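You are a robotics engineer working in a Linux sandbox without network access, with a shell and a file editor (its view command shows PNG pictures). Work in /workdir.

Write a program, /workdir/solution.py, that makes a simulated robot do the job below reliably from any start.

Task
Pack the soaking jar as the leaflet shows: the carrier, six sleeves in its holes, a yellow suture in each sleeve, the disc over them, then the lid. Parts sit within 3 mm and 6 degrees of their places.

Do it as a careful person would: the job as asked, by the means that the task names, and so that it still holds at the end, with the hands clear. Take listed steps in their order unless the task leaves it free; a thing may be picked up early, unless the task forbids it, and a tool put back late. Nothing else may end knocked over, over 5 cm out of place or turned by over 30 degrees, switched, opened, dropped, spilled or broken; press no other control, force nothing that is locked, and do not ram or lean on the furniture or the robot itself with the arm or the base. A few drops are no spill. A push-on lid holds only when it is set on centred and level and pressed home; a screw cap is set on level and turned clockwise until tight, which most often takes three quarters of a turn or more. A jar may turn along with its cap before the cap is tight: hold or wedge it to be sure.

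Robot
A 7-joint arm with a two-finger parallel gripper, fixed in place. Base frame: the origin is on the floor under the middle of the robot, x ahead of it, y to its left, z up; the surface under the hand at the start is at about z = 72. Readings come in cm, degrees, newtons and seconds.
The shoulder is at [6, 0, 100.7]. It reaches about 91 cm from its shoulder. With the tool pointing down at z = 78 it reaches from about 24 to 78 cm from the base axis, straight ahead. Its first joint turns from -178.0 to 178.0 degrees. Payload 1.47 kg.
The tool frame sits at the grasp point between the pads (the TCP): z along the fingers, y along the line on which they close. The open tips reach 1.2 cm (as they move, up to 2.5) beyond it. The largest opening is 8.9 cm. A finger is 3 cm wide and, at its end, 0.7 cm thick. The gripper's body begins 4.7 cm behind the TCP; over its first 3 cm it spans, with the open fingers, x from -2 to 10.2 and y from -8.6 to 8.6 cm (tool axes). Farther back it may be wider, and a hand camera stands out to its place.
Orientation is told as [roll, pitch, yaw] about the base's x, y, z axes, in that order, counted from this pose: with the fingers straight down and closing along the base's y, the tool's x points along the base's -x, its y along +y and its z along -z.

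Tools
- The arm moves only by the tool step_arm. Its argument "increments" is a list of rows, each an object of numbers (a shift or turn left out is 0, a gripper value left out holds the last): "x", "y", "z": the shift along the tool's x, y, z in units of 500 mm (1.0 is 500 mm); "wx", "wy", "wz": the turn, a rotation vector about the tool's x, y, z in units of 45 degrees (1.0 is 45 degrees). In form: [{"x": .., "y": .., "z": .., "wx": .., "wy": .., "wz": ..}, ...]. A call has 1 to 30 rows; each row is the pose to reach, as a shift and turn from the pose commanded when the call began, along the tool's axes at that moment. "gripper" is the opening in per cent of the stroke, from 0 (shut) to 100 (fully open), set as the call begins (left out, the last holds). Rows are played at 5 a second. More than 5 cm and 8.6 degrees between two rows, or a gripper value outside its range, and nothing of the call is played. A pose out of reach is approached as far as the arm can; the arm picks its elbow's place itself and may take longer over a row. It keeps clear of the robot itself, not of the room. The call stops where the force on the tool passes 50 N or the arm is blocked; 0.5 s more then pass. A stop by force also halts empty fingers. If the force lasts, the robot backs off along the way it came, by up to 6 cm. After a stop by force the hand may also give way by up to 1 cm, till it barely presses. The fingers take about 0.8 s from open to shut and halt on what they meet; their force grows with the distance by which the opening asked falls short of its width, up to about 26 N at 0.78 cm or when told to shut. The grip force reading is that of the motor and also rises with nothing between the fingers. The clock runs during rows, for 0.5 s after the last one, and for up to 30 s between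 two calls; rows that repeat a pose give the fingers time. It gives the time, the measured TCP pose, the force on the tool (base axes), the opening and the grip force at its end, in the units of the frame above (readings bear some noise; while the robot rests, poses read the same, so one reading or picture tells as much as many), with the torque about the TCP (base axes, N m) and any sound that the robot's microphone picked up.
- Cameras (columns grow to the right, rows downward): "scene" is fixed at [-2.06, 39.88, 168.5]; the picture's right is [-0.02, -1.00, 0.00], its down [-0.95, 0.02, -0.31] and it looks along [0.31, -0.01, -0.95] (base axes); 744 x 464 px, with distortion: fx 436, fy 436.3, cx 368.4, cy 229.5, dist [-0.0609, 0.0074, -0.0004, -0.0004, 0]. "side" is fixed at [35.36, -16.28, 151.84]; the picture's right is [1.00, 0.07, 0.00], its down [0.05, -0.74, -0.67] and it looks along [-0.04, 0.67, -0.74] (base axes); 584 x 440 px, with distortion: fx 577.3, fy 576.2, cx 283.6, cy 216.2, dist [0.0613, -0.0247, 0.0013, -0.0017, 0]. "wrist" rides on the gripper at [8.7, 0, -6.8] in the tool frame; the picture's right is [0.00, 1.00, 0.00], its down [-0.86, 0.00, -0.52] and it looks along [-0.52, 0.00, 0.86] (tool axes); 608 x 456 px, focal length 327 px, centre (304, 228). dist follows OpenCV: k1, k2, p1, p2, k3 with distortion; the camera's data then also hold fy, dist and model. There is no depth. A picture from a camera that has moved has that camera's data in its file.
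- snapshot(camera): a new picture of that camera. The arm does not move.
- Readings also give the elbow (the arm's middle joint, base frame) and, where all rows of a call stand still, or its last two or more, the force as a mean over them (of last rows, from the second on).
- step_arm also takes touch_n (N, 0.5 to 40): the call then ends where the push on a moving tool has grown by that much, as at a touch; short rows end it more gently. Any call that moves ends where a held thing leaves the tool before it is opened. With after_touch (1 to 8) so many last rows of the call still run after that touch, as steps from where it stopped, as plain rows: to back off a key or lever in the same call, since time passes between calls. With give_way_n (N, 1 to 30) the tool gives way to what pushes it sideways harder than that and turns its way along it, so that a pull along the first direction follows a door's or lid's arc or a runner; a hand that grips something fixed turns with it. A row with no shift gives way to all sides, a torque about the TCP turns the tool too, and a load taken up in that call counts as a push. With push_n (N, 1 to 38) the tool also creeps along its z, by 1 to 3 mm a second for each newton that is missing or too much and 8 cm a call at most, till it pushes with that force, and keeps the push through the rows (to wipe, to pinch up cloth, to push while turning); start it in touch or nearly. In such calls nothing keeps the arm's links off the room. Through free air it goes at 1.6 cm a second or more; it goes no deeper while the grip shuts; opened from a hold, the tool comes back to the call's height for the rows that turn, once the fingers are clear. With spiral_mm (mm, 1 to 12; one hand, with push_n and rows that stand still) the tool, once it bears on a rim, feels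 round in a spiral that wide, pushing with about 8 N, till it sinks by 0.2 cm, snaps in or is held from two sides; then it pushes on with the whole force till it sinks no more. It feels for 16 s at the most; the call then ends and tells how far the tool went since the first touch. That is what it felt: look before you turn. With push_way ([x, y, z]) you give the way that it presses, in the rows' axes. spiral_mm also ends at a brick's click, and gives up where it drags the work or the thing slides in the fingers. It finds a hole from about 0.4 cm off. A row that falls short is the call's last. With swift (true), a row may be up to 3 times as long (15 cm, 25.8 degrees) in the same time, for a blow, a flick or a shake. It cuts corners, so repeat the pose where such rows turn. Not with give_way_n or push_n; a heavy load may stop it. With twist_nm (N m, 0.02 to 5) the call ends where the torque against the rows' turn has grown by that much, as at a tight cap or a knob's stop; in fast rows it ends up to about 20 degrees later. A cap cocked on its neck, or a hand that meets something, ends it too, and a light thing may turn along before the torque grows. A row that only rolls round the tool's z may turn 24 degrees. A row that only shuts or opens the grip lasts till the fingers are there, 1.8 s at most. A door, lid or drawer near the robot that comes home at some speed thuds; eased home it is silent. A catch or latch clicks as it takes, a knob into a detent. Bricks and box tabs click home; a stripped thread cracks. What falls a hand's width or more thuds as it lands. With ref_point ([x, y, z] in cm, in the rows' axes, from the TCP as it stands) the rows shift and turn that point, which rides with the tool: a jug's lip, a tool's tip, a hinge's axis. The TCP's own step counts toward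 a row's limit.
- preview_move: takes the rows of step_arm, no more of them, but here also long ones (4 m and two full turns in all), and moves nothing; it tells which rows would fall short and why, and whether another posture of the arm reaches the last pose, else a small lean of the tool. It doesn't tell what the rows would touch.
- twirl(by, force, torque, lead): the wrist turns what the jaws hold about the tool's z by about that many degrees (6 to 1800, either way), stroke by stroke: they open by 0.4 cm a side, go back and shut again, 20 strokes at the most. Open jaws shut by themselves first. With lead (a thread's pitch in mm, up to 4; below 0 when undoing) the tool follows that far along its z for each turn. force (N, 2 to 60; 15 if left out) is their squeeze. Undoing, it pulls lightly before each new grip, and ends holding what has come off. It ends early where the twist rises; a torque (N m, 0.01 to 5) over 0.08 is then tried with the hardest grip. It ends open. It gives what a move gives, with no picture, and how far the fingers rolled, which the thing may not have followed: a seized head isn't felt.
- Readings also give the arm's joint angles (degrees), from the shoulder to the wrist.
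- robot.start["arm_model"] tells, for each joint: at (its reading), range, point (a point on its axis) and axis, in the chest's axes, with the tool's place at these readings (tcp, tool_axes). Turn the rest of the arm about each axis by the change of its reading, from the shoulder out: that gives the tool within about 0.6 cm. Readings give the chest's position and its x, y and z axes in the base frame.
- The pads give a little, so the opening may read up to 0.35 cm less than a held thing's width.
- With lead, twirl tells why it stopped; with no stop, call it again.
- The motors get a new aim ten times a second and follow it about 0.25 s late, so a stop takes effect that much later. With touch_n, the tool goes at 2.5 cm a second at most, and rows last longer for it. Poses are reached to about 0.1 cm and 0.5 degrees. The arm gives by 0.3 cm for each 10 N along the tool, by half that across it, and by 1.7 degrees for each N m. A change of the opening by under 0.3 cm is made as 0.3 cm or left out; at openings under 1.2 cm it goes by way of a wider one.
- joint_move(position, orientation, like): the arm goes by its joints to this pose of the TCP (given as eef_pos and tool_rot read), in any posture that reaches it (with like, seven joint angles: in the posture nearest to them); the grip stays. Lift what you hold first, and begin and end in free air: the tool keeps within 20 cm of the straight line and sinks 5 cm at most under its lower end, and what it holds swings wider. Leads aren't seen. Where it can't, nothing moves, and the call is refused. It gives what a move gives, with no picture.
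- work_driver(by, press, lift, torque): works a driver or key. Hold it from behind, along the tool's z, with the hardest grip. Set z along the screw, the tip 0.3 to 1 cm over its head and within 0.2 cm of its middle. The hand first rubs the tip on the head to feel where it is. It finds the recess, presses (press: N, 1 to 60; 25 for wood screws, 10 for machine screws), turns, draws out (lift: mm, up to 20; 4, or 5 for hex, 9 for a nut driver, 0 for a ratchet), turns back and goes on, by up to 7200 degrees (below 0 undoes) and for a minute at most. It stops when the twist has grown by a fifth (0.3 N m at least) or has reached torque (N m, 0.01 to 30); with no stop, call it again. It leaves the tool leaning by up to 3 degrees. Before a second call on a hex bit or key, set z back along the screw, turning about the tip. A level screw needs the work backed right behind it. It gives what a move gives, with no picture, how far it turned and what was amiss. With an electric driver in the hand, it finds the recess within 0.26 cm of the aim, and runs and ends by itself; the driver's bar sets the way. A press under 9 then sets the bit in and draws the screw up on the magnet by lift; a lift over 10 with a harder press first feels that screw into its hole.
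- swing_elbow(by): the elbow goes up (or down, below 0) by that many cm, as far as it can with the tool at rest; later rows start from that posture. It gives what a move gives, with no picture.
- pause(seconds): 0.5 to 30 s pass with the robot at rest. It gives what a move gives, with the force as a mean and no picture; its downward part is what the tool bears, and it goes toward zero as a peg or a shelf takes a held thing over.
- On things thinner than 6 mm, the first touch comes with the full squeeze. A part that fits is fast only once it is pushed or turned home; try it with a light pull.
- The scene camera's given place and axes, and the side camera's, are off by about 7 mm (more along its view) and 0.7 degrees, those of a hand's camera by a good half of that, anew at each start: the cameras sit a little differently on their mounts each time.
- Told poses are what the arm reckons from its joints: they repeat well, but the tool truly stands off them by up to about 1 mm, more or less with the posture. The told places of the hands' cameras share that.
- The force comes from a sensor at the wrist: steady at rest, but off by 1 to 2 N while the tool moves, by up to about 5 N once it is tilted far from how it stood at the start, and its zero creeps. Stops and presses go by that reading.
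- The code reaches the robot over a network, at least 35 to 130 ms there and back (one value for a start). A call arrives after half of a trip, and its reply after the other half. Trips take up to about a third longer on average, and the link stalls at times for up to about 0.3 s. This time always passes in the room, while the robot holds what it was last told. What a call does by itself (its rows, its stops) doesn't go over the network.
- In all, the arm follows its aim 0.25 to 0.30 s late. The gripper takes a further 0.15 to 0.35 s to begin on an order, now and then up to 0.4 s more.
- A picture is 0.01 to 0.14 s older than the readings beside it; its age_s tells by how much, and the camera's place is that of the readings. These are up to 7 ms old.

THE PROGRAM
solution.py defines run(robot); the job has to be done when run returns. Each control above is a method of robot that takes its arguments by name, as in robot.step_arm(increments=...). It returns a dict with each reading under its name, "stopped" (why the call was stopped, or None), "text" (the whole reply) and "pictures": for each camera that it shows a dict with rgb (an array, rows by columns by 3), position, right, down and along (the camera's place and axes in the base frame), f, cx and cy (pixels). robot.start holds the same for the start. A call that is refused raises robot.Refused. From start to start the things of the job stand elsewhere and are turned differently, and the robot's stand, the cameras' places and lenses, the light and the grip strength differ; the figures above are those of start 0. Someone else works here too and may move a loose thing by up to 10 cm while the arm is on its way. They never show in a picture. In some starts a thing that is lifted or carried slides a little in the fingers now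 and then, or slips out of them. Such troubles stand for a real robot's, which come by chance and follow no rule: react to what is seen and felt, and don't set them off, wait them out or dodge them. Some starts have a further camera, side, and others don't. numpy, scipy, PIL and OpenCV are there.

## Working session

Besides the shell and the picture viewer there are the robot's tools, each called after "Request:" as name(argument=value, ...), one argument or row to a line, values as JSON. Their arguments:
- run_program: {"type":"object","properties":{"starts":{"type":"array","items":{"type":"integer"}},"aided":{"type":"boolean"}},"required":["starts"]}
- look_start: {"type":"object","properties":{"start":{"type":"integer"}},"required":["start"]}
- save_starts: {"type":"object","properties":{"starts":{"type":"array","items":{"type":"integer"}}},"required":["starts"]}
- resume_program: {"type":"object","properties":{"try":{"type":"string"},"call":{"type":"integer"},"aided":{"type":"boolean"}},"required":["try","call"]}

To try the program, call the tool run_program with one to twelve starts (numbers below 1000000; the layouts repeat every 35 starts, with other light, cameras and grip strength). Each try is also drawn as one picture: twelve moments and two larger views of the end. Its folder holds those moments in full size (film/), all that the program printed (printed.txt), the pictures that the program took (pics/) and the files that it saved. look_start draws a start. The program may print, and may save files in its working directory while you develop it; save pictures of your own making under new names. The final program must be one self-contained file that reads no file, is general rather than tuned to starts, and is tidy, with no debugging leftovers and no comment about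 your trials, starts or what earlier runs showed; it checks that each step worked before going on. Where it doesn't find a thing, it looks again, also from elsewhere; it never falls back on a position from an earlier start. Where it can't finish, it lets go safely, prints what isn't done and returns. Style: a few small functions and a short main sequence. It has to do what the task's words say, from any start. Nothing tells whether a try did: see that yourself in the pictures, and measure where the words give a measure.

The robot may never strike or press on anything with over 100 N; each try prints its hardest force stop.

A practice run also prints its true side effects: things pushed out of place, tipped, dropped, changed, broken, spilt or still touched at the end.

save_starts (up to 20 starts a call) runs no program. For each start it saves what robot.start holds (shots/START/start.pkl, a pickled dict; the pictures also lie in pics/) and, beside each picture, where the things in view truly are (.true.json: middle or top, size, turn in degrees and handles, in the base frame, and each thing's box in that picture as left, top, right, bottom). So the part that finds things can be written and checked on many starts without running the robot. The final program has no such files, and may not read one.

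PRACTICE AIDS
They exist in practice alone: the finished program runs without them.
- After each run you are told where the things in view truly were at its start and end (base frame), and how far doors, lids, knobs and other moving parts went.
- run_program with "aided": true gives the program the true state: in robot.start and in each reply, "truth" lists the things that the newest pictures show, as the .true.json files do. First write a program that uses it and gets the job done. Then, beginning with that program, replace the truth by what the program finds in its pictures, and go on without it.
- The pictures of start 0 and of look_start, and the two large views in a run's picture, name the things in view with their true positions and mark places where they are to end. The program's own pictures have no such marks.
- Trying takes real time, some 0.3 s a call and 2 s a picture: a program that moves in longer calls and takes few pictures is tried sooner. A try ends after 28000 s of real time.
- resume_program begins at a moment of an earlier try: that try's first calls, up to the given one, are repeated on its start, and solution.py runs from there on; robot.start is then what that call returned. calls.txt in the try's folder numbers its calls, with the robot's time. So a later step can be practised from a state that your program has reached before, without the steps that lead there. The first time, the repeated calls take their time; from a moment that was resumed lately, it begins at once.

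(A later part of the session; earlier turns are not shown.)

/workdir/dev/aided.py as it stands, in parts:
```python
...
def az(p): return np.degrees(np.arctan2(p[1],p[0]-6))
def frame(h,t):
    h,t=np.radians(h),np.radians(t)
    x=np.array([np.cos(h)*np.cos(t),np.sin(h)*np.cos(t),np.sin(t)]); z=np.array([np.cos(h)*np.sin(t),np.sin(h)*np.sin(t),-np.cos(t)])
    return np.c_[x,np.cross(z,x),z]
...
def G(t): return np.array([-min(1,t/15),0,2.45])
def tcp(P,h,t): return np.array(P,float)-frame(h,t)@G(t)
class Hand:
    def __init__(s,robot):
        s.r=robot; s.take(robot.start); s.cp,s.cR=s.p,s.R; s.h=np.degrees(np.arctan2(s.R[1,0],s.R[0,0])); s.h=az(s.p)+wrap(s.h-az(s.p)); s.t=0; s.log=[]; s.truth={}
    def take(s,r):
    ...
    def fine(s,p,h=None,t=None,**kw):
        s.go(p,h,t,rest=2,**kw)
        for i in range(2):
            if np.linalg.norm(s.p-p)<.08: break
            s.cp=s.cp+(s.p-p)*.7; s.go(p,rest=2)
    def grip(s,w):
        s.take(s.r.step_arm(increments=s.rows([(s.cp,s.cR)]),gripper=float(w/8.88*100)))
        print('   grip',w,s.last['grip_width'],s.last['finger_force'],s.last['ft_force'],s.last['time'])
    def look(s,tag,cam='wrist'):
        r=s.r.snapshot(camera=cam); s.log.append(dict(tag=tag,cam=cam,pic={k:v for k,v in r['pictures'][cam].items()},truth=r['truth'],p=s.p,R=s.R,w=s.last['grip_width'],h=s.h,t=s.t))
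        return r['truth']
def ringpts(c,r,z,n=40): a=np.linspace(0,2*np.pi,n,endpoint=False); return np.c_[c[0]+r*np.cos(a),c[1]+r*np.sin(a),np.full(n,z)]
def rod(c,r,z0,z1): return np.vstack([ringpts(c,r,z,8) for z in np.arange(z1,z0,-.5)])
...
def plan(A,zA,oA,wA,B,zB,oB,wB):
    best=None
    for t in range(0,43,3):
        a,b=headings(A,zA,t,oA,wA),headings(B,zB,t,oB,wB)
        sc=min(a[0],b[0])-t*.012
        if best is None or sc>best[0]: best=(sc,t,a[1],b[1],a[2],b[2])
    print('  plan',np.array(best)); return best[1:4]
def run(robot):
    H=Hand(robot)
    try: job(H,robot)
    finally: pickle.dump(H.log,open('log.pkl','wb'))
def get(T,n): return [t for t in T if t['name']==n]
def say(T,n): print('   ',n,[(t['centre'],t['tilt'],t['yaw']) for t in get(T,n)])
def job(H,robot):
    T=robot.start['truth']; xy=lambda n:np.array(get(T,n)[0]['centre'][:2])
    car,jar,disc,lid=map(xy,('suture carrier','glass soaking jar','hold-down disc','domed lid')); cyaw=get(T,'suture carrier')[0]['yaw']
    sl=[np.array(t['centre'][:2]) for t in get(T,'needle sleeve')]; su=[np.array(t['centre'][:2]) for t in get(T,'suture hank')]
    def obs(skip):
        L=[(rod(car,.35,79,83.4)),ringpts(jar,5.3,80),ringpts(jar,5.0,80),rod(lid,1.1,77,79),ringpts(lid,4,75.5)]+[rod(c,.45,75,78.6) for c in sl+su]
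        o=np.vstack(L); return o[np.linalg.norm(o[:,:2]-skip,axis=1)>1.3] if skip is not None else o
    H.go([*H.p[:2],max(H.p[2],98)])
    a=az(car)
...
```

View /workdir/dev/m2.png

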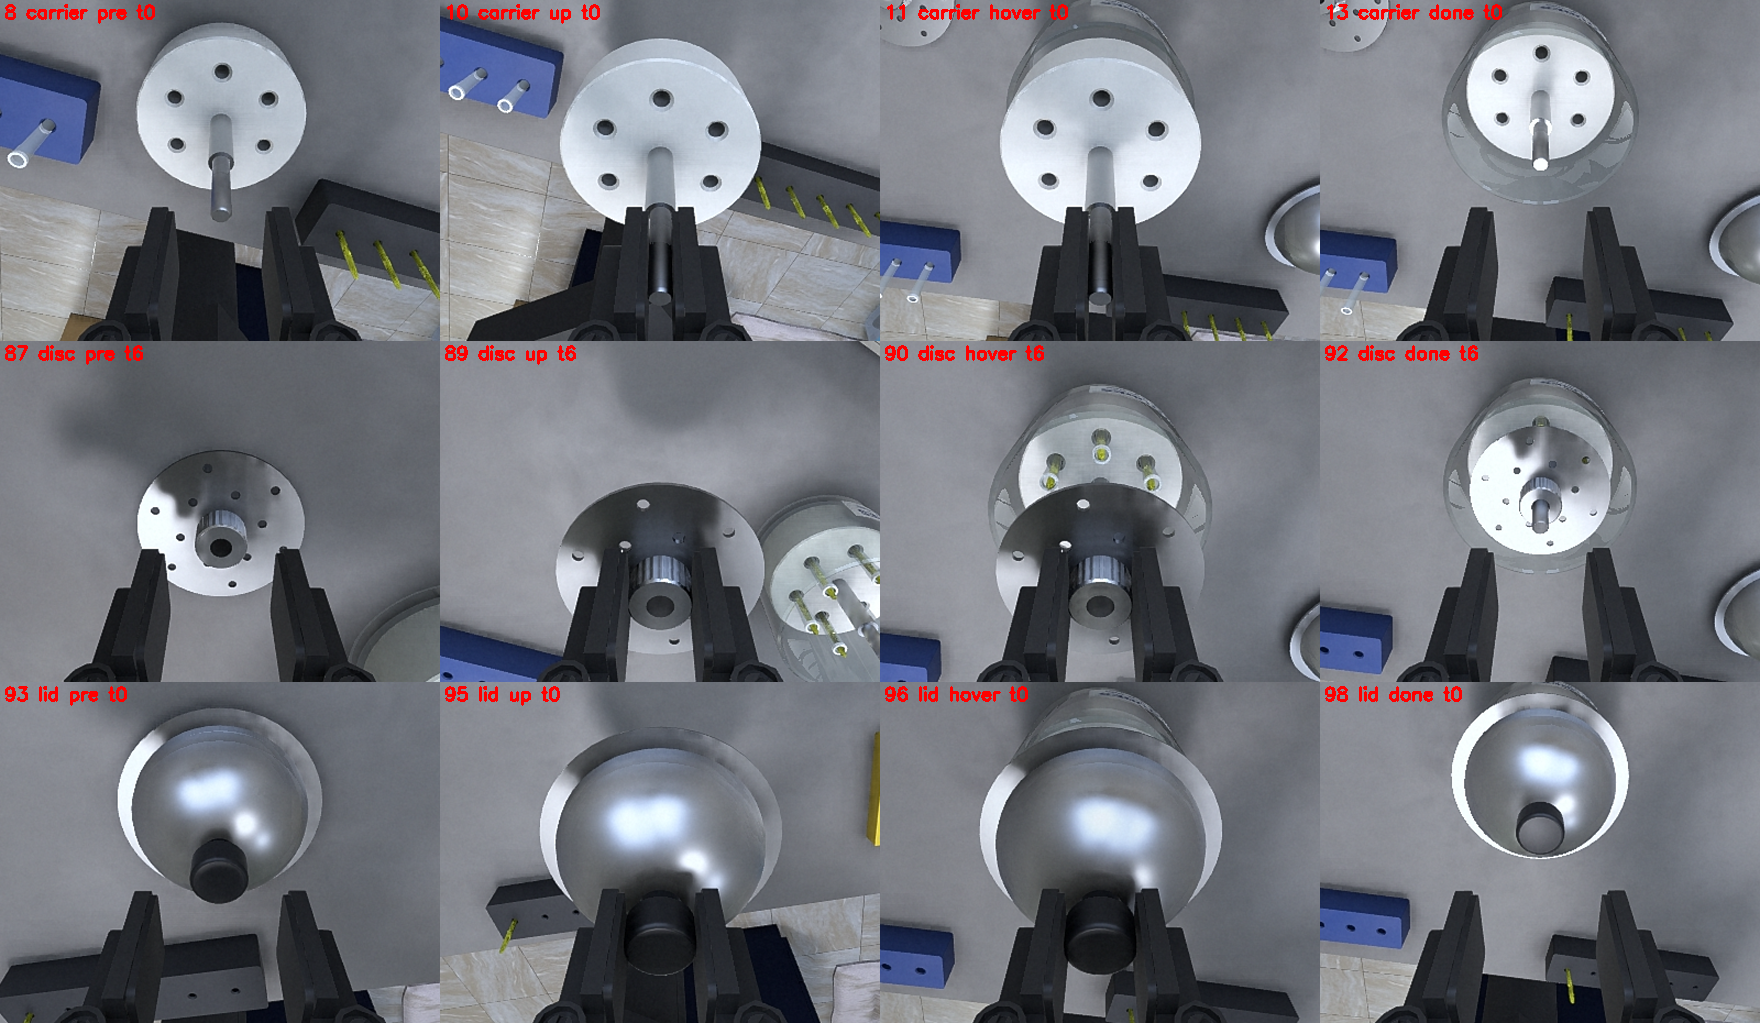

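View /workdir/dev/m.png

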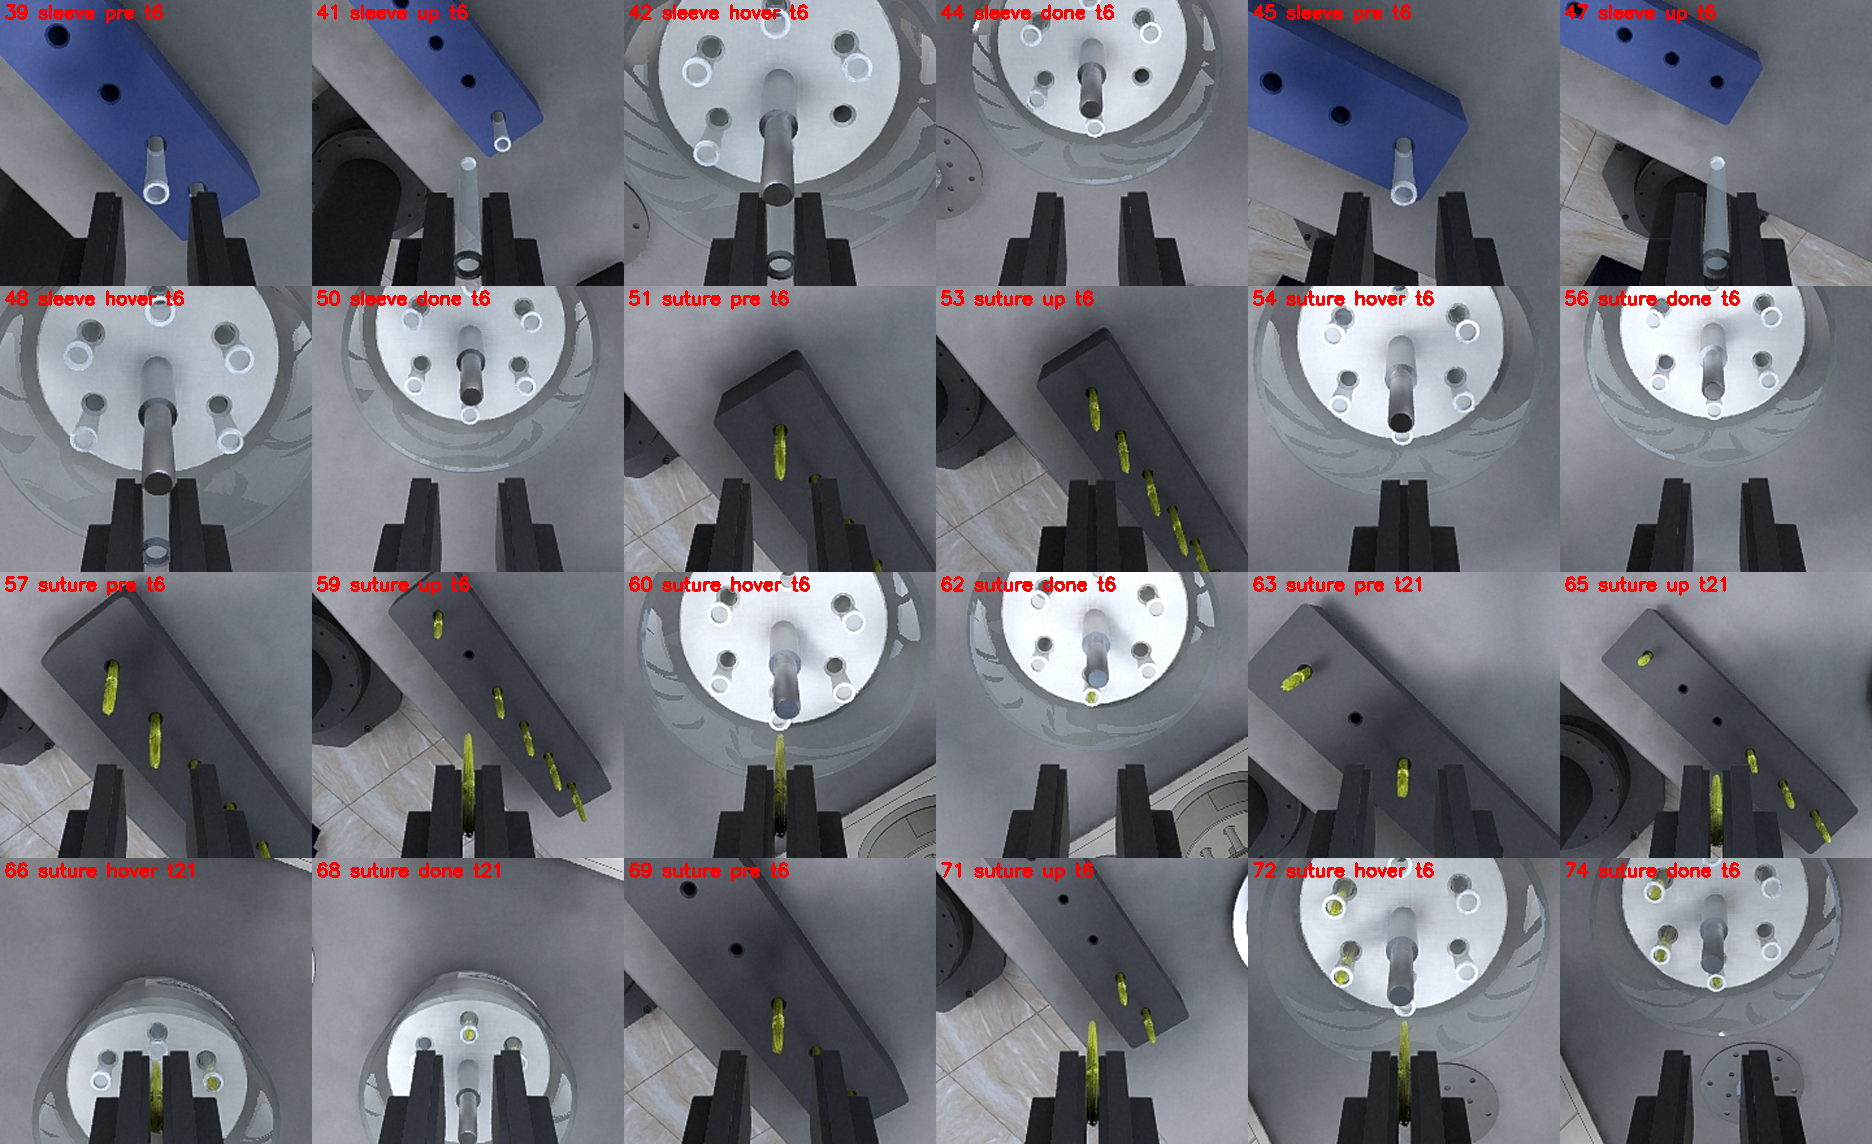

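```bash
cd /workdir && python3 - <<'E'
s=open('dev/aided.py').read()
s=s[:s.index('def job(H,robot):')]
s=s.replace("        return r['truth']","""        for n in set(t['name'] for t in r['truth']):
            l=get(r['truth'],n)
            if len(l)==(6 if n in ('needle sleeve','suture hank') else 1):
                for a,b in zip(s.truth.get(n,[]),l):
                    if np.linalg.norm(np.subtract(a['centre'],b['centre']))>.35 and n!=s.busy: print('EVENT moved',tag,n,a['centre'],b['centre'],b['tilt'],s.last['time'])
                s.truth[n]=l
        return r['truth']""").replace("s.truth={}","s.truth={}; s.busy=None")
s+='''
class Lost(Exception): pass
def job(H,robot):
    T=robot.start['truth']
    for n in set(t['name'] for t in T): H.truth[n]=get(T,n)
    xy=lambda n,k=0:np.array(H.truth[n][k]['centre'][:2])
    C,J,D,L,S,U='suture carrier','glass soaking jar','hold-down disc','domed lid','needle sleeve','suture hank'
    def obs(skip):
        o=[rod(xy(C),.4,79,83.6),ringpts(xy(J),5.3,80),ringpts(xy(J),5.0,80),rod(xy(L),1.1,77,79),ringpts(xy(L),4,75.5)]+[rod(t['centre'],.45,75,78.6) for t in H.truth[S]+H.truth[U]]
        o=np.vstack(o); return o[np.linalg.norm(o[:,:2]-skip,axis=1)>1.3] if skip is not None else o
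    H.go([*H.p[:2],max(H.p[2],98)])
    def survey(tag):
        c=xy(C); a=az(c); u=np.array([np.cos(np.radians(a)),np.sin(np.radians(a))]); v=np.array([-u[1],u[0]])
        for s in (-18,0,18):
            q=c+u*4+v*s; H.go([*q,100],a,31,w=8.88,rest=2); H.look(tag)
    survey('survey')
    car=xy(C); a=az(car)
    for d,t,z in ((-140,0,89),(-70,0,89),(0,0,89),(0,25,89),(70,0,89),(140,0,89)):
        H.go([*car,z],a+d,t,rest=3); H.look('cal')
    for n,z in ((J,87),(D,87),(L,87)):
        for d,t in ((-40,24),(40,24)):
            H.go(tcp([*xy(n),z],az(xy(n))+d,t)-frame(az(xy(n)),0)[:,0]*3,az(xy(n))+d,t,rest=3); H.look('see '+n)
    def held(tag,n,k,T):
        l=get(T,n)
        if not l: return
        t=min(l,key=lambda t:np.linalg.norm(t['centre']-H.p)); print('   HELD',tag,n,H.R.T@(t['centre']-H.p),t['tilt'],H.last['grip_width'],H.last['finger_force'],H.last['time'])
    def carry(tag,n,k,zG,zA,wA,B,zB,skip,zh,wB,touch):
        print(tag,k)
        def go(*a,**kw):
            r=H.go(*a,**kw)
            if r and 'left the tool' in r or H.last['grip_width']<.2:
                print('EVENT slip',tag,k,H.last['time'],H.p,'from',A,H.last['text'].replace('\\n','; ')); raise Lost
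        for attempt in range(3):
            A=np.array([*xy(n,k),zG]); Bp=[*B(),zB]
            t,hA,hB=plan(A,zA,obs(A[:2]),wA,Bp,zA,obs(xy(J) if skip else None),wB)
            H.go(tcp([*A[:2],86],hA,t),hA,t,w=wA)
            H.fine(tcp([*A[:2],A[2]+4],hA,t)); H.look(tag+' pre')
            if np.linalg.norm(xy(n,k)-A[:2])>.3: H.go(H.cp+UP*6); continue
            if H.truth[n][k]['tilt']>10: H.go(H.cp+UP*6); return
            H.fine(tcp(A,hA,t),step=2); H.grip(0); H.busy=n
            try:
                go(tcp([*A[:2],zA],hA,t),step=2); held('up',n,k,H.look(tag+' up'))
                go(tcp([*B(),zA],hB,t),hB,t,rest=2); held('over',n,k,H.look(tag+' over'))
                H.fine(tcp([*B(),zh],hB,t)); held('hover',n,k,H.look(tag+' hover'))
                go(tcp([*B(),zB],hB,t),step=.5,touch_n=touch); print('   down',H.p+H.R@G(t),H.last['ft_force'])
                if n==L:
                    H.go(H.cp,rest=5,push_n=12,push_way=list(H.cR.T@-UP)); print('   pressed',H.p+H.R@G(t),H.last['ft_force'],H.last['text'][-200:])
                H.grip(wB); H.go(H.cp+UP*7,step=2,rest=2); H.look(tag+' done'); print('   DONE',H.truth[n][k]['centre'],H.truth[n][k]['tilt']); H.busy=None
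                return
            except Lost:
                H.last=robot.pause(seconds=1.0); print(H.last['text'].replace('\\n','; '))
                H.go([*H.p[:2],max(H.p[2],92)],w=8.88,rest=2); H.look('lost'); H.look('lost','scene'); survey('lost'); print('EVENT lies',[(t['centre'],t['tilt']) for t in H.truth[n]]); H.busy=None
    def hole(k):
        a=np.radians(H.truth[C][0]['yaw']+60*k); return lambda:xy(C)+2.9*np.array([np.cos(a),np.sin(a)])
    carry('carrier',C,0,80.6,90.5,3,lambda:xy(J),80.4,True,89.3,3,4)
    for k in range(6): carry('sleeve',S,k,77.4,89,1.8,hole(k),79.8,False,82.5,1.6,3)
    for k in range(6): carry('suture',U,k,77.5,89,1.8,hole(k),80.2,False,85,1.4,3)
    carry('disc',D,0,72.7,86,3.6,lambda:xy(C),80.3,True,85,3.2,4)
    carry('lid',L,0,77.6,90.3,4,lambda:xy(J),84.3,True,87,4,4)
    H.look('end','scene')
    import io,sys
'''
s=s.replace("def run(robot):\n    H=Hand(robot)","def run(robot):\n    import sys; sys.stdout=open('out.txt','w',buffering=1)\n    H=Hand(robot)")
open('dev/aided2.py','w').write(s); open('solution.py','w').write(s)
E
```

```text
(no output)
```

Request:
run_program(
  starts=[17,15,3,9,20,8],
  aided=true,
)

```text
start 17: the program ran to its end; ended at 403 s after 292 calls; force stops 0; side effects: none; picture: runs/008_start17/film.png
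truly, at the start (base frame, cm): suture carrier middle [35.8, 48.8, 77.5], turned -39.0 degrees; needle sleeve middle [14.7, 63.7, 75.5], turned -43.0 degrees; needle sleeve middle [16.9, 61.7, 75.5], turned -43.0 degrees; needle sleeve middle [19.1, 59.6, 75.5], turned -43.0 degrees; needle sleeve middle [21.3, 57.6, 75.5], turned -43.0 degrees; needle sleeve middle [23.5, 55.6, 75.5], turned -43.0 degrees; needle sleeve middle [25.7, 53.5, 75.5], turned -43.0 degrees; suture hank middle [46.1, 37.0, 75.7], turned -41.0 degrees; suture hank middle [48.4, 35.0, 75.7], turned -41.0 degrees; suture hank middle [50.7, 33.1, 75.7], turned -41.0 degrees; suture hank middle [52.9, 31.1, 75.7], turned -41.0 degrees; suture hank middle [55.2, 29.1, 75.7], turned -41.0 degrees; suture hank middle [57.4, 27.2, 75.7], turned -41.0 degrees; hold-down disc middle [24.2, 72.2, 72.8], turned -99.0 degrees; glass soaking jar middle [45.9, 66.0, 76.0], turned -57.0 degrees; domed lid middle [58.2, 45.8, 75.5], turned -167.0 degrees
truly, at the end (base frame, cm): suture carrier middle [45.9, 66.1, 78.1], turned -40.0 degrees; needle sleeve middle [48.2, 64.2, 76.0], turned -62.0 degrees; needle sleeve middle [48.7, 67.1, 76.0], turned -113.0 degrees; needle sleeve middle [46.4, 69.0, 76.0], turned -79.0 degrees; needle sleeve middle [43.7, 68.0, 76.0], turned -151.0 degrees; needle sleeve middle [43.2, 65.2, 76.0], turned -156.0 degrees; needle sleeve middle [45.4, 63.3, 76.0], turned -24.0 degrees; suture hank middle [48.2, 64.3, 76.5], turned 41.0 degrees; suture hank middle [48.6, 67.2, 76.4], turned -107.0 degrees; suture hank middle [46.4, 69.0, 76.4], turned -76.0 degrees; suture hank middle [43.7, 68.0, 76.5], turned -48.0 degrees; suture hank middle [43.3, 65.2, 76.4], turned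 -48.0 degrees; suture hank middle [45.5, 63.3, 76.5], turned 10.0 degrees; hold-down disc middle [46.0, 66.2, 80.8], turned -115.0 degrees; glass soaking jar middle [45.9, 66.0, 76.0], turned -57.0 degrees; domed lid middle [46.0, 66.1, 82.7], turned -149.0 degrees

start 15: the program ran to its end; ended at 439 s after 341 calls; force stops 0; side effects: none; picture: runs/008_start15/film.png
truly, at the start (base frame, cm): suture carrier middle [21.2, 45.2, 77.5], turned -45.0 degrees; needle sleeve middle [13.3, 74.7, 75.5], turned -78.0 degrees; needle sleeve middle [13.9, 71.7, 75.5], turned -78.0 degrees; needle sleeve middle [14.5, 68.8, 75.5], turned -78.0 degrees; needle sleeve middle [15.2, 65.9, 75.5], turned -78.0 degrees; needle sleeve middle [15.8, 62.9, 75.5], turned -78.0 degrees; needle sleeve middle [16.4, 60.0, 75.5], turned -78.0 degrees; suture hank middle [33.0, 35.4, 75.7], turned -48.0 degrees; suture hank middle [35.0, 33.2, 75.7], turned -48.0 degrees; suture hank middle [37.0, 31.0, 75.7], turned -48.0 degrees; suture hank middle [39.0, 28.8, 75.7], turned -48.0 degrees; suture hank middle [41.1, 26.5, 75.7], turned -48.0 degrees; suture hank middle [43.1, 24.3, 75.7], turned -48.0 degrees; hold-down disc middle [32.5, 79.3, 72.8], turned 175.0 degrees; glass soaking jar middle [34.8, 60.3, 76.0], turned -13.0 degrees; domed lid middle [52.8, 38.7, 75.5], turned 88.0 degrees
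truly, at the end (base frame, cm): suture carrier middle [32.4, 62.5, 78.1], turned -51.0 degrees; needle sleeve middle [34.2, 60.3, 76.0], turned 151.0 degrees; needle sleeve middle [35.3, 63.0, 76.0], turned -165.0 degrees; needle sleeve middle [34.0, 63.6, 76.4], turned -31.0 degrees; needle sleeve middle [30.6, 64.8, 76.0], turned -29.0 degrees; needle sleeve middle [29.5, 62.1, 76.0], turned -164.0 degrees; needle sleeve middle [31.3, 59.8, 76.0], turned -108.0 degrees; suture hank middle [34.3, 60.3, 76.4], turned -29.0 degrees; suture hank middle [43.1, 63.7, 72.2], turned 60.0 degrees; suture hank middle [33.6, 65.0, 76.2], turned -50.0 degrees; suture hank middle [30.6, 64.8, 76.5], turned 6.0 degrees; suture hank middle [29.5, 62.1, 76.4], turned -143.0 degrees; suture hank middle [31.4, 59.8, 76.4], turned -11.0 degrees; hold-down disc middle [32.5, 62.5, 80.8], turned -164.0 degrees; glass soaking jar middle [32.5, 62.5, 76.0], turned -12.0 degrees; domed lid middle [32.6, 62.7, 82.7], turned 112.0 degrees

start 3: the program ran to its end; ended at 390 s after 283 calls; force stops 0; side effects: none; picture: runs/008_start3/film.png
truly, at the start (base frame, cm): suture carrier middle [21.7, 43.5, 77.5], turned -46.0 degrees; needle sleeve middle [-3.1, 58.7, 75.5], turned -38.0 degrees; needle sleeve middle [-0.8, 56.8, 75.5], turned -38.0 degrees; needle sleeve middle [1.6, 54.9, 75.5], turned -38.0 degrees; needle sleeve middle [3.9, 53.1, 75.5], turned -38.0 degrees; needle sleeve middle [6.3, 51.2, 75.5], turned -38.0 degrees; needle sleeve middle [8.6, 49.3, 75.5], turned -38.0 degrees; suture hank middle [25.1, 31.0, 75.7], turned -45.0 degrees; suture hank middle [27.3, 28.9, 75.7], turned -45.0 degrees; suture hank middle [29.4, 26.8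, 75.7], turned -45.0 degrees; suture hank middle [31.5, 24.7, 75.7], turned -45.0 degrees; suture hank middle [33.6, 22.5, 75.7], turned -45.0 degrees; suture hank middle [35.8, 20.4, 75.7], turned -45.0 degrees; hold-down disc middle [11.9, 64.5, 72.8], turned -1.0 degrees; glass soaking jar middle [30.3, 57.8, 76.0], turned 76.0 degrees; domed lid middle [42.6, 47.1, 75.5], turned 153.0 degrees
truly, at the end (base frame, cm): suture carrier middle [30.3, 58.1, 78.1], turned -48.0 degrees; needle sleeve middle [32.2, 55.9, 76.0], turned -28.0 degrees; needle sleeve middle [33.1, 58.7, 76.0], turned 42.0 degrees; needle sleeve middle [31.2, 60.8, 76.0], turned -84.0 degrees; needle sleeve middle [28.3, 60.2, 76.0], turned 149.0 degrees; needle sleeve middle [27.4, 57.4, 76.0], turned -160.0 degrees; needle sleeve middle [29.4, 55.3, 76.0], turned -30.0 degrees; suture hank middle [32.2, 55.9, 76.4], turned -27.0 degrees; suture hank middle [33.0, 58.7, 76.4], turned 42.0 degrees; suture hank middle [31.1, 60.8, 76.5], turned -56.0 degrees; suture hank middle [28.3, 60.2, 76.5], turned -167.0 degrees; suture hank middle [27.4, 57.5, 76.5], turned -142.0 degrees; suture hank middle [29.4, 55.3, 76.4], turned -2.0 degrees; hold-down disc middle [30.3, 58.1, 80.8], turned -19.0 degrees; glass soaking jar middle [30.3, 57.8, 76.0], turned 76.0 degrees; domed lid middle [30.3, 58.0, 82.7], turned 168.0 degrees

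start 9: the program ran to its end; ended at 381 s after 273 calls; force stops 0; side effects: none; picture: runs/008_start9/film.png
truly, at the start (base frame, cm): suture carrier middle [30.8, 42.1, 77.5], turned -131.0 degrees; needle sleeve middle [11.7, 58.7, 75.5], turned -27.0 degrees; needle sleeve middle [14.4, 57.4, 75.5], turned -27.0 degrees; needle sleeve middle [17.0, 56.0, 75.5], turned -27.0 degrees; needle sleeve middle [19.7, 54.7, 75.5], turned -27.0 degrees; needle sleeve middle [22.4, 53.3, 75.5], turned -27.0 degrees; needle sleeve middle [25.1, 52.0, 75.5], turned -27.0 degrees; suture hank middle [40.4, 32.6, 75.7], turned -34.0 degrees; suture hank middle [42.9, 30.9, 75.7], turned -34.0 degrees; suture hank middle [45.4, 29.2, 75.7], turned -34.0 degrees; suture hank middle [47.8, 27.5, 75.7], turned -34.0 degrees; suture hank middle [50.3, 25.8, 75.7], turned -34.0 degrees; suture hank middle [52.8, 24.1, 75.7], turned -34.0 degrees; hold-down disc middle [47.9, 59.3, 72.8], turned 85.0 degrees; glass soaking jar middle [21.0, 73.3, 76.0], turned -136.0 degrees; domed lid middle [54.1, 45.8, 75.5], turned -116.0 degrees
truly, at the end (base frame, cm): suture carrier middle [21.0, 73.3, 78.1], turned -116.0 degrees; needle sleeve middle [19.7, 70.7, 76.0], turned -94.0 degrees; needle sleeve middle [22.6, 70.9, 76.0], turned -34.0 degrees; needle sleeve middle [23.9, 73.5, 76.0], turned -94.0 degrees; needle sleeve middle [22.3, 75.9, 76.0], turned -68.0 degrees; needle sleeve middle [19.4, 75.8, 76.0], turned -29.0 degrees; needle sleeve middle [18.1, 73.2, 76.0], turned -92.0 degrees; suture hank middle [19.7, 70.8, 76.5], turned -89.0 degrees; suture hank middle [22.6, 70.9, 76.4], turned -32.0 degrees; suture hank middle [23.9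, 73.5, 76.5], turned -100.0 degrees; suture hank middle [22.3, 75.9, 76.4], turned -70.0 degrees; suture hank middle [19.4, 75.8, 76.4], turned -34.0 degrees; suture hank middle [18.2, 73.2, 76.4], turned -56.0 degrees; hold-down disc middle [21.0, 73.4, 80.8], turned 109.0 degrees; glass soaking jar middle [21.0, 73.3, 76.0], turned -136.0 degrees; domed lid middle [21.0, 73.5, 82.7], turned -81.0 degrees

start 20: the program ran to its end; ended at 388 s after 290 calls; force stops 0; side effects: none; picture: runs/008_start20/film.png
truly, at the start (base frame, cm): suture carrier middle [37.7, 47.9, 77.5], turned 110.0 degrees; needle sleeve middle [15.0, 68.0, 75.5], turned -44.0 degrees; needle sleeve middle [17.1, 65.9, 75.5], turned -44.0 degrees; needle sleeve middle [19.3, 63.8, 75.5], turned -44.0 degrees; needle sleeve middle [21.4, 61.7, 75.5], turned -44.0 degrees; needle sleeve middle [23.6, 59.6, 75.5], turned -44.0 degrees; needle sleeve middle [25.7, 57.5, 75.5], turned -44.0 degrees; suture hank middle [52.2, 39.7, 75.7], turned -60.0 degrees; suture hank middle [53.7, 37.1, 75.7], turned -60.0 degrees; suture hank middle [55.2, 34.5, 75.7], turned -60.0 degrees; suture hank middle [56.7, 31.9, 75.7], turned -60.0 degrees; suture hank middle [58.2, 29.3, 75.7], turned -60.0 degrees; suture hank middle [59.7, 26.7, 75.7], turned -60.0 degrees; hold-down disc middle [32.7, 66.6, 72.8], turned 143.0 degrees; glass soaking jar middle [49.4, 62.1, 76.0], turned -78.0 degrees; domed lid middle [67.4, 46.4, 75.5], turned -155.0 degrees
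truly, at the end (base frame, cm): suture carrier middle [49.4, 62.2, 78.1], turned 108.0 degrees; needle sleeve middle [48.5, 65.0, 76.0], turned -51.0 degrees; needle sleeve middle [46.6, 62.8, 76.0], turned -179.0 degrees; needle sleeve middle [47.4, 60.0, 76.0], turned -100.0 degrees; needle sleeve middle [50.3, 59.5, 76.0], turned -50.0 degrees; needle sleeve middle [52.2, 61.6, 76.0], turned -124.0 degrees; needle sleeve middle [51.4, 64.3, 76.0], turned -62.0 degrees; suture hank middle [48.5, 65.0, 76.4], turned -51.0 degrees; suture hank middle [46.6, 62.8, 76.5], turned -83.0 degrees; suture hank middle [47.4, 60.0, 76.4], turned -94.0 degrees; suture hank middle [50.3, 59.5, 76.4], turned 85.0 degrees; suture hank middle [52.3, 61.6, 76.4], turned -127.0 degrees; suture hank middle [51.4, 64.4, 76.4], turned -34.0 degrees; hold-down disc middle [49.4, 62.2, 80.8], turned 131.0 degrees; glass soaking jar middle [49.4, 62.1, 76.0], turned -78.0 degrees; domed lid middle [49.5, 62.3, 82.7], turned -137.0 degrees

start 8: the program ran to its end; ended at 367 s after 276 calls; force stops 0; side effects: none; picture: runs/008_start8/film.png
truly, at the start (base frame, cm): suture carrier middle [17.3, 50.3, 77.5], turned -50.0 degrees; needle sleeve middle [-0.9, 69.2, 75.5], turned -50.0 degrees; needle sleeve middle [1.1, 66.9, 75.5], turned -50.0 degrees; needle sleeve middle [3.0, 64.6, 75.5], turned -50.0 degrees; needle sleeve middle [4.9, 62.3, 75.5], turned -50.0 degrees; needle sleeve middle [6.9, 60.0, 75.5], turned -50.0 degrees; needle sleeve middle [8.8, 57.7, 75.5], turned -50.0 degrees; suture hank middle [26.5, 40.9, 75.7], turned -40.0 degrees; suture hank middle [28.8, 39.0, 75.7], turned -40.0 degrees; suture hank middle [31.1, 37.1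, 75.7], turned -40.0 degrees; suture hank middle [33.4, 35.2, 75.7], turned -40.0 degrees; suture hank middle [35.7, 33.3, 75.7], turned -40.0 degrees; hold-down disc middle [14.1, 69.5, 72.8], turned 90.0 degrees; glass soaking jar middle [30.1, 64.2, 76.0], turned 153.0 degrees; domed lid middle [42.5, 52.8, 75.5], turned -168.0 degrees; hank block middle [30.0, 38.0, 73.4], turned -40.0 degrees
truly, at the end (base frame, cm): suture carrier middle [30.2, 64.1, 78.1], turned -63.0 degrees; needle sleeve middle [31.5, 61.5, 76.0], turned -36.0 degrees; needle sleeve middle [33.1, 63.9, 76.0], turned 5.0 degrees; needle sleeve middle [31.7, 66.6, 76.0], turned -89.0 degrees; needle sleeve middle [28.9, 66.7, 76.0], turned -38.0 degrees; needle sleeve middle [27.3, 64.3, 76.0], turned -163.0 degrees; needle sleeve middle [28.6, 61.7, 76.0], turned -85.0 degrees; suture hank middle [33.0, 63.9, 76.4], turned -136.0 degrees; suture hank middle [27.2, 64.3, 76.5], turned -162.0 degrees; suture hank middle [28.7, 61.7, 76.4], turned -28.0 degrees; hold-down disc middle [30.2, 64.2, 80.8], turned 76.0 degrees; glass soaking jar middle [30.1, 64.2, 76.0], turned 153.0 degrees; domed lid middle [30.1, 64.4, 82.7], turned -160.0 degrees; leaflet middle [41.9, 83.2, 85.3], turned -47.0 degrees; hank block middle [29.7, 38.2, 73.4], turned -39.0 degrees; sleeve block middle [3.9, 63.4, 73.4], turned -50.0 degrees
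```

```bash
cd /workdir; for d in $(ls -d runs/* | tail -6); do echo == $d; grep -E 'EVENT|!!' $d/out.txt | grep -v 'changed by as much' | cut -c1-200; done
```

```text
== runs/008_start15
   !! None [31.59 75.09 89.61] wanted [31.48 76.41 89.64] [-0.5, 0.0, 0.0]
   !! None [31.42 75.88 89.66] wanted [31.58 76.38 89.64] [0.2, 0.0, 0.1]
   !! None [42.53 33.81 89.57] wanted [50.41 36.79 89.64] [0.1, -0.3, 0.4]
   !! None [50.88 35.18 89.66] wanted [50.47 36.71 89.64] [0.3, 0.1, 0.6]
   !! None [23.65 50.71 88.49] wanted [21.2  45.2  88.45] [-0.2, -0.3, 0.2]
   !! None [20.21 45.75 87.02] wanted [21.2  45.2  87.05] [0.2, -0.2, 0.6]
   !! None [21.67 44.57 87.06] wanted [21.2  45.2  87.05] [-0.1, -0.1, 0.4]
   !! None [21.07 45.71 86.98] wanted [21.2  45.2  87.05] [-0.1, -0.3, -0.1]
   !! None [37.44 57.41 93.01] wanted [34.8  60.3  92.95] [-0.5, -0.1, -2.8]
   !! None [35.41 60.74 91.72] wanted [34.8  60.3  91.75] [0.1, -0.2, -2.9]
   !! None [34.2  60.21 91.78] wanted [34.8  60.3  91.75] [0.0, -0.2, -2.8]
   !! None [35.26 60.17 91.74] wanted [34.8  60.3  91.75] [0.0, -0.5, -3.0]
   !! None [17.24 77.94 88.98] wanted [13.32 74.89 88.64] [0.5, -0.3, 0.9]
   !! None [12.73 75.72 84.04] wanted [13.32 74.89 84.04] [0.0, -0.2, 0.5]
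   !! None [13.41 74.06 84.06] wanted [13.32 74.89 84.04] [0.1, -0.4, 0.7]
   !! None [13.51 75.5  83.99] wanted [13.32 74.89 84.04] [-0.1, -0.4, 0.3]
   !! None [33.33 53.79 91.83] wanted [37.26 58.19 91.64] [-0.1, -0.5, 0.2]
   !! None [38.08 57.17 85.09] wanted [37.26 58.19 85.14] [-0.4, -0.5, 0.4]
   !! None [37.04 59.15 85.12] wanted [37.26 58.19 85.14] [-0.4, -0.4, 0.3]
   !! None [37.09 57.54 85.15] wanted [37.26 58.19 85.14] [-0.2, -0.6, 0.6]
   !! None [17.41 76.16 88.56] wanted [13.91 71.76 88.65] [-0.2, -0.3, -0.1]
   !! None [13.   72.53 84.11] wanted [13.91 71.76 84.05] [0.1, -0.2, 0.5]
   !! None [14.2  70.91 84.  ] wanted [13.91 71.76 84.05] [0.1, -0.3, 0.1]
   !! None [14.   72.46 84.07] wanted [13.91 71.76 84.05] [0.0, -0.5, 0.4]
   !! None [35.42 56.35 91.75] wanted [38.11 61.02 91.65] [0.0, -0.5, 0.2]
   !! None [38.98 60.3  85.04] wanted [38.11 61.02 85.15] [-0.4, -0.4, 0.2]
   !! None [37.75 61.82 85.28] wanted [38.11 61.02 85.15] [-0.1, -0.5, -0.3]
   !! None [38.08 60.35 85.1 ] wanted [38.11 61.02 85.15] [0.2, -0.7, 0.1]
   !! None [16.69 73.55 88.59] wanted [14.51 68.86 88.65] [0.4, -0.4, 0.4]
   !! None [13.61 69.38 84.11] wanted [14.51 68.86 84.05] [0.0, -0.5, 0.5]
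   !! None [14.89 68.19 84.03] wanted [14.51 68.86 84.05] [0.0, -0.8, 0.3]
   !! None [14.51 69.44 84.02] wanted [14.51 68.86 84.05] [0.0, -0.8, 0.1]
   !! None [34.63 59.08 91.72] wanted [36.21 63.28 91.65] [0.1, -0.3, 0.1]
   !! None [37.12 62.79 85.12] wanted [36.21 63.28 85.15] [1.1, -0.7, 0.2]
   !! None [35.64 63.94 85.1 ] wanted [36.21 63.28 85.15] [0.0, -0.4, 0.2]
   !! None [36.31 62.67 85.27] wanted [36.21 63.28 85.15] [-1.1, -0.1, 0.4]
EVENT moved sleeve hover suture carrier [35.2, 60.5, 78.1] [33.3, 62.0, 78.1] 0 148.0
EVENT moved sleeve hover glass soaking jar [35.0, 60.4, 76.0] [33.4, 61.9, 76.0] 0 148.0
EVENT moved sleeve done suture carrier [33.3, 62.0, 78.1] [32.4, 62.7, 78.1] 0 153.9
EVENT moved sleeve done glass soaking jar [33.4, 61.9, 76.0] [32.5, 62.5, 76.0] 0 153.9
   !! None [15.82 69.97 88.65] wanted [15.21 65.86 88.65] [0.1, -0.8, 0.1]
   !! None [14.42 65.99 84.09] wanted [15.21 65.86 84.05] [0.3, -0.2, 0.3]
   !! None [15.67 65.51 83.99] wanted [15.21 65.86 84.05] [0.0, -0.7, 0.0]
   !! None [15.03 66.23 84.  ] wanted [15.21 65.86 84.05] [0.3, -0.7, 0.2]
   !! None [30.13 61.98 91.69] wanted [30.58 65.03 91.65] [0.1, -0.7, 0.3]
   !! None [31.14 64.86 85.1 ] wanted [30.58 65.03 85.15] [0.4, -0.8, 0.3]
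   !! None [30.27 65.33 85.24] wanted [30.58 65.03 85.15] [-0.3, -0.7, 0.2]
   !! None [30.64 64.6  82.25] wanted [30.58 65.03 82.45] [0.0, -0.2, 0.1]
   !! None [15.82 66.25 88.56] wanted [15.82 63.04 88.48] [0.0, -0.6, 0.6]
   !! None [15.24 63.   83.96] wanted [15.82 63.04 83.88] [0.1, -0.9, 0.5]
   !! None [16.21 62.89 83.83] wanted [15.82 63.04 83.88] [-0.4, -0.6, 0.3]
   !! None [29.05 59.47 91.5 ] wanted [29.58 62.17 91.48] [-0.4, -0.2, 0.2]
   !! None [30.11 61.9  84.92] wanted [29.58 62.17 84.98] [-0.2, -0.7, 0.2]
   !! None [29.28 62.59 85.02] wanted [29.58 62.17 84.98] [-0.1, -0.6, 0.3]
   !! None [29.62 61.72 84.94] wanted [29.58 62.17 84.98] [-0.4, -0.8, 0.5]
   !! None [16.35 62.91 88.5 ] wanted [16.42 60.04 88.48] [0.0, -0.7, 0.2]
   !! None [15.86 60.   83.94] wanted [16.42 60.04 83.88] [-0.5, -0.7, 0.7]
   !! None [16.86 59.86 83.84] wanted [16.42 60.04 83.88] [-0.2, -0.5, 0.5]
   !! None [16.17 60.35 83.85] wanted [16.42 60.04 83.88] [0.0, -0.8, 0.8]
   !! None [30.99 57.1  91.51] wanted [31.32 60.02 91.48] [-0.2, -0.4, 0.3]
   !! None [31.9  59.79 84.87] wanted [31.32 60.02 84.98] [-0.1, -0.3, 0.3]
   !! None [31.02 60.42 85.14] wanted [31.32 60.02 84.98] [-0.2, -0.8, 0.4]
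   !! None [31.34 59.66 84.81] wanted [31.32 60.02 84.98] [-0.1, -0.8, 0.7]
   !! None [27.94 35.65 88.73] wanted [32.98 35.47 88.46] [-0.5, -0.3, 0.4]
   !! None [32.87 34.36 83.91] wanted [32.98 35.47 83.96] [-0.3, -0.3, 0.6]
   !! None [33.44 36.25 83.99] wanted [32.98 35.47 83.96] [-0.2, -1.2, 0.1]
   !! None [32.4  35.04 83.98] wanted [32.98 35.47 83.96] [-0.2, -0.9, 0.3]
   !! None [39.22 59.73 91.18] wanted [34.08 60.4  91.46] [-0.1, -0.6, 0.7]
   !! None [34.32 61.43 87.45] wanted [34.08 60.4  87.46] [0.1, -0.8, 0.2]
   !! None [33.6  59.83 87.47] wanted [34.08 60.4  87.46] [0.1, -0.7, 0.0]
   !! None [34.6  60.63 87.47] wanted [34.08 60.4  87.46] [-0.2, -0.7, 0.2]
   !! None [29.29 33.62 88.71] wanted [35.   33.2  88.45] [-0.2, -1.0, 0.5]
   !! None [34.86 31.97 83.98] wanted [35.   33.2  83.95] [-0.2, -0.8, 0.4]
   !! None [35.42 33.98 83.89] wanted [35.   33.2  83.95] [-0.4, -0.5, 0.3]
   !! None [34.47 32.87 84.05] wanted [35.   33.2  83.95] [-0.3, -0.9, 0.7]
   !! None [41.05 61.07 91.07] wanted [35.16 63.05 91.45] [-0.3, -0.5, 0.2]
   !! None [35.43 63.81 87.43] wanted [35.16 63.05 87.45] [-0.2, -0.4, 0.5]
   !! None [34.85 62.64 87.51] wanted [35.16 63.05 87.45] [-0.1, -0.8, 0.2]
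   !! None [32.64 31.45 88.94] wanted [37.03 31.33 88.63] [0.1, -0.9, 0.5]
   !! None [37.04 30.66 84.14] wanted [37.03 31.33 84.13] [-0.2, -0.8, 0.5]
   !! None [37.08 31.81 84.08] wanted [37.03 31.33 84.13] [-0.1, -0.8, 0.7]
   !! None [38.15 65.86 91.25] wanted [33.47 65.61 91.63] [-0.2, -1.1, 0.5]
   !! None [33.53 66.22 87.66] wanted [33.47 65.61 87.63] [0.0, -0.6, 0.4]
   !! None [33.24 65.17 87.6 ] wanted [33.47 65.61 87.63] [0.2, -0.7, 0.6]
   !! None [34.26 29.06 88.96] wanted [39.02 29.13 88.63] [0.1, -0.8, 0.5]
   !! None [39.04 28.37 84.24] wanted [39.02 29.13 84.13] [-0.2, -0.9, 0.6]
   !! None [39.16 29.76 83.98] wanted [39.02 29.13 84.13] [0.3, -1.2, 0.3]
   !! None [38.8  28.71 84.24] wanted [39.02 29.13 84.13] [-0.1, -0.8, 0.2]
   !! None [35.25 66.1  91.16] wanted [30.26 65.11 91.63] [0.3, -0.8, 0.6]
   !! None [30.18 65.77 87.69] wanted [30.26 65.11 87.63] [0.0, -1.0, 0.6]
   !! None [30.17 64.63 87.64] wanted [30.26 65.11 87.63] [0.0, -0.7, 0.6]
   !! None [35.86 25.89 88.81] wanted [40.98 26.74 88.48] [-0.4, -1.0, 0.2]
   !! None [41.02 26.04 83.95] wanted [40.98 26.74 83.98] [0.0, -1.1, 0.4]
   !! None [41.07 27.26 83.98] wanted [40.98 26.74 83.98] [-0.3, -1.0, 0.3]
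   !! None [40.86 26.32 80.01] wanted [40.98 26.74 79.98] [-0.3, -1.1, 0.5]
   !! None [34.52 63.58 91.12] wanted [29.58 62.16 91.48] [-0.4, -1.3, 0.1]
   !! None [29.47 62.78 87.49] wanted [29.58 62.16 87.48] [-0.4, -1.0, 0.4]
   !! None [29.51 61.71 87.46] wanted [29.58 62.16 87.48] [-0.1, -1.1, 0.3]
   !! None [29.75 62.52 89.79] wanted [29.58 62.16 89.68] [-0.4, -0.5, 0.3]
   !! None [37.79 22.93 88.76] wanted [43.12 24.48 88.48] [-0.1, -0.9, 0.2]
   !! None [43.28 23.67 84.  ] wanted [43.12 24.48 83.98] [-0.1, -0.7, 0.6]
   !! None [43.15 25.1  83.91] wanted [43.12 24.48 83.98] [-0.1, -1.1, 0.5]
   !! None [42.94 24.06 80.04] wanted [43.12 24.48 79.98] [-0.1, -0.9, 0.1]
   !! None [36.36 61.55 91.14] wanted [31.32 60.02 91.48] [0.2, -0.9, 0.6]
   !! None [31.11 60.64 87.48] wanted [31.32 60.02 87.48] [0.0, -0.9, 0.5]
   !! None [31.35 59.53 87.48] wanted [31.32 60.02 87.48] [-0.2, -0.6, 0.8]
   !! None [34.65 78.84 88.28] wanted [31.97 78.75 88.53] [0.2, -0.8, 0.1]
   !! None [29.68 62.17 88.66] wanted [32.   61.9  88.53] [0.0, -0.8, -0.6]
   !! None [49.38 36.09 88.7 ] wanted [52.8  38.7  88.45] [-0.4, -0.8, 0.3]
   !! None [53.07 38.22 84.01] wanted [52.8  38.7  84.05] [-0.3, -0.7, 0.3]
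   !! None [37.48 62.66 92.42] wanted [32.5  62.5  92.75] [-0.4, -0.7, -0.8]
   !! None [32.54 63.35 89.51] wanted [32.5  62.5  89.45] [-0.3, -1.1, -0.6]
   !! None [32.23 62.02 89.39] wanted [32.5  62.5  89.45] [-0.6, -0.9, -0.9]
   !! None [32.81 62.76 89.46] wanted [32.5  62.5  89.45] [-0.3, -0.7, -0.6]
   !! None [32.5  62.58 93.38] wanted [32.5  62.54 94.27] [-0.4, -0.9, 0.3]
== runs/008_start17
   !! None [46.03 66.24 93.41] wanted [46.15 66.26 94.44] [0.1, 0.1, 0.3]
== runs/008_start20
   !! None [49.61 62.23 93.4 ] wanted [49.58 62.34 94.43] [-0.3, -0.7, 0.1]
== runs/008_start3
   !! None [30.26 57.82 93.49] wanted [30.31 57.88 94.22] [0.1, -0.1, 0.2]
== runs/008_start8
EVENT moved survey suture hank [26.5, 40.9, 75.7] [24.1, 42.8, 75.7] 2 5.1
EVENT moved survey suture hank [28.8, 39.0, 75.7] [26.5, 40.9, 75.7] 2 5.1
EVENT moved survey suture hank [31.1, 37.1, 75.7] [28.8, 39.0, 75.7] 2 5.1
EVENT moved survey suture hank [33.4, 35.2, 75.7] [31.1, 37.1, 75.7] 2 5.1
EVENT moved survey suture hank [35.7, 33.3, 75.7] [33.4, 35.2, 75.7] 2 5.1
EVENT moved lid pre domed lid [42.5, 52.8, 75.5] [34.9, 47.7, 75.5] 0 346.5
   !! None [30.07 64.26 93.38] wanted [30.12 64.26 94.25] [-0.1, -0.1, -0.1]
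== runs/008_start9
   !! None [21.03 73.63 93.29] wanted [21.03 73.65 94.4 ] [1.1, 0.7, -0.5]
```

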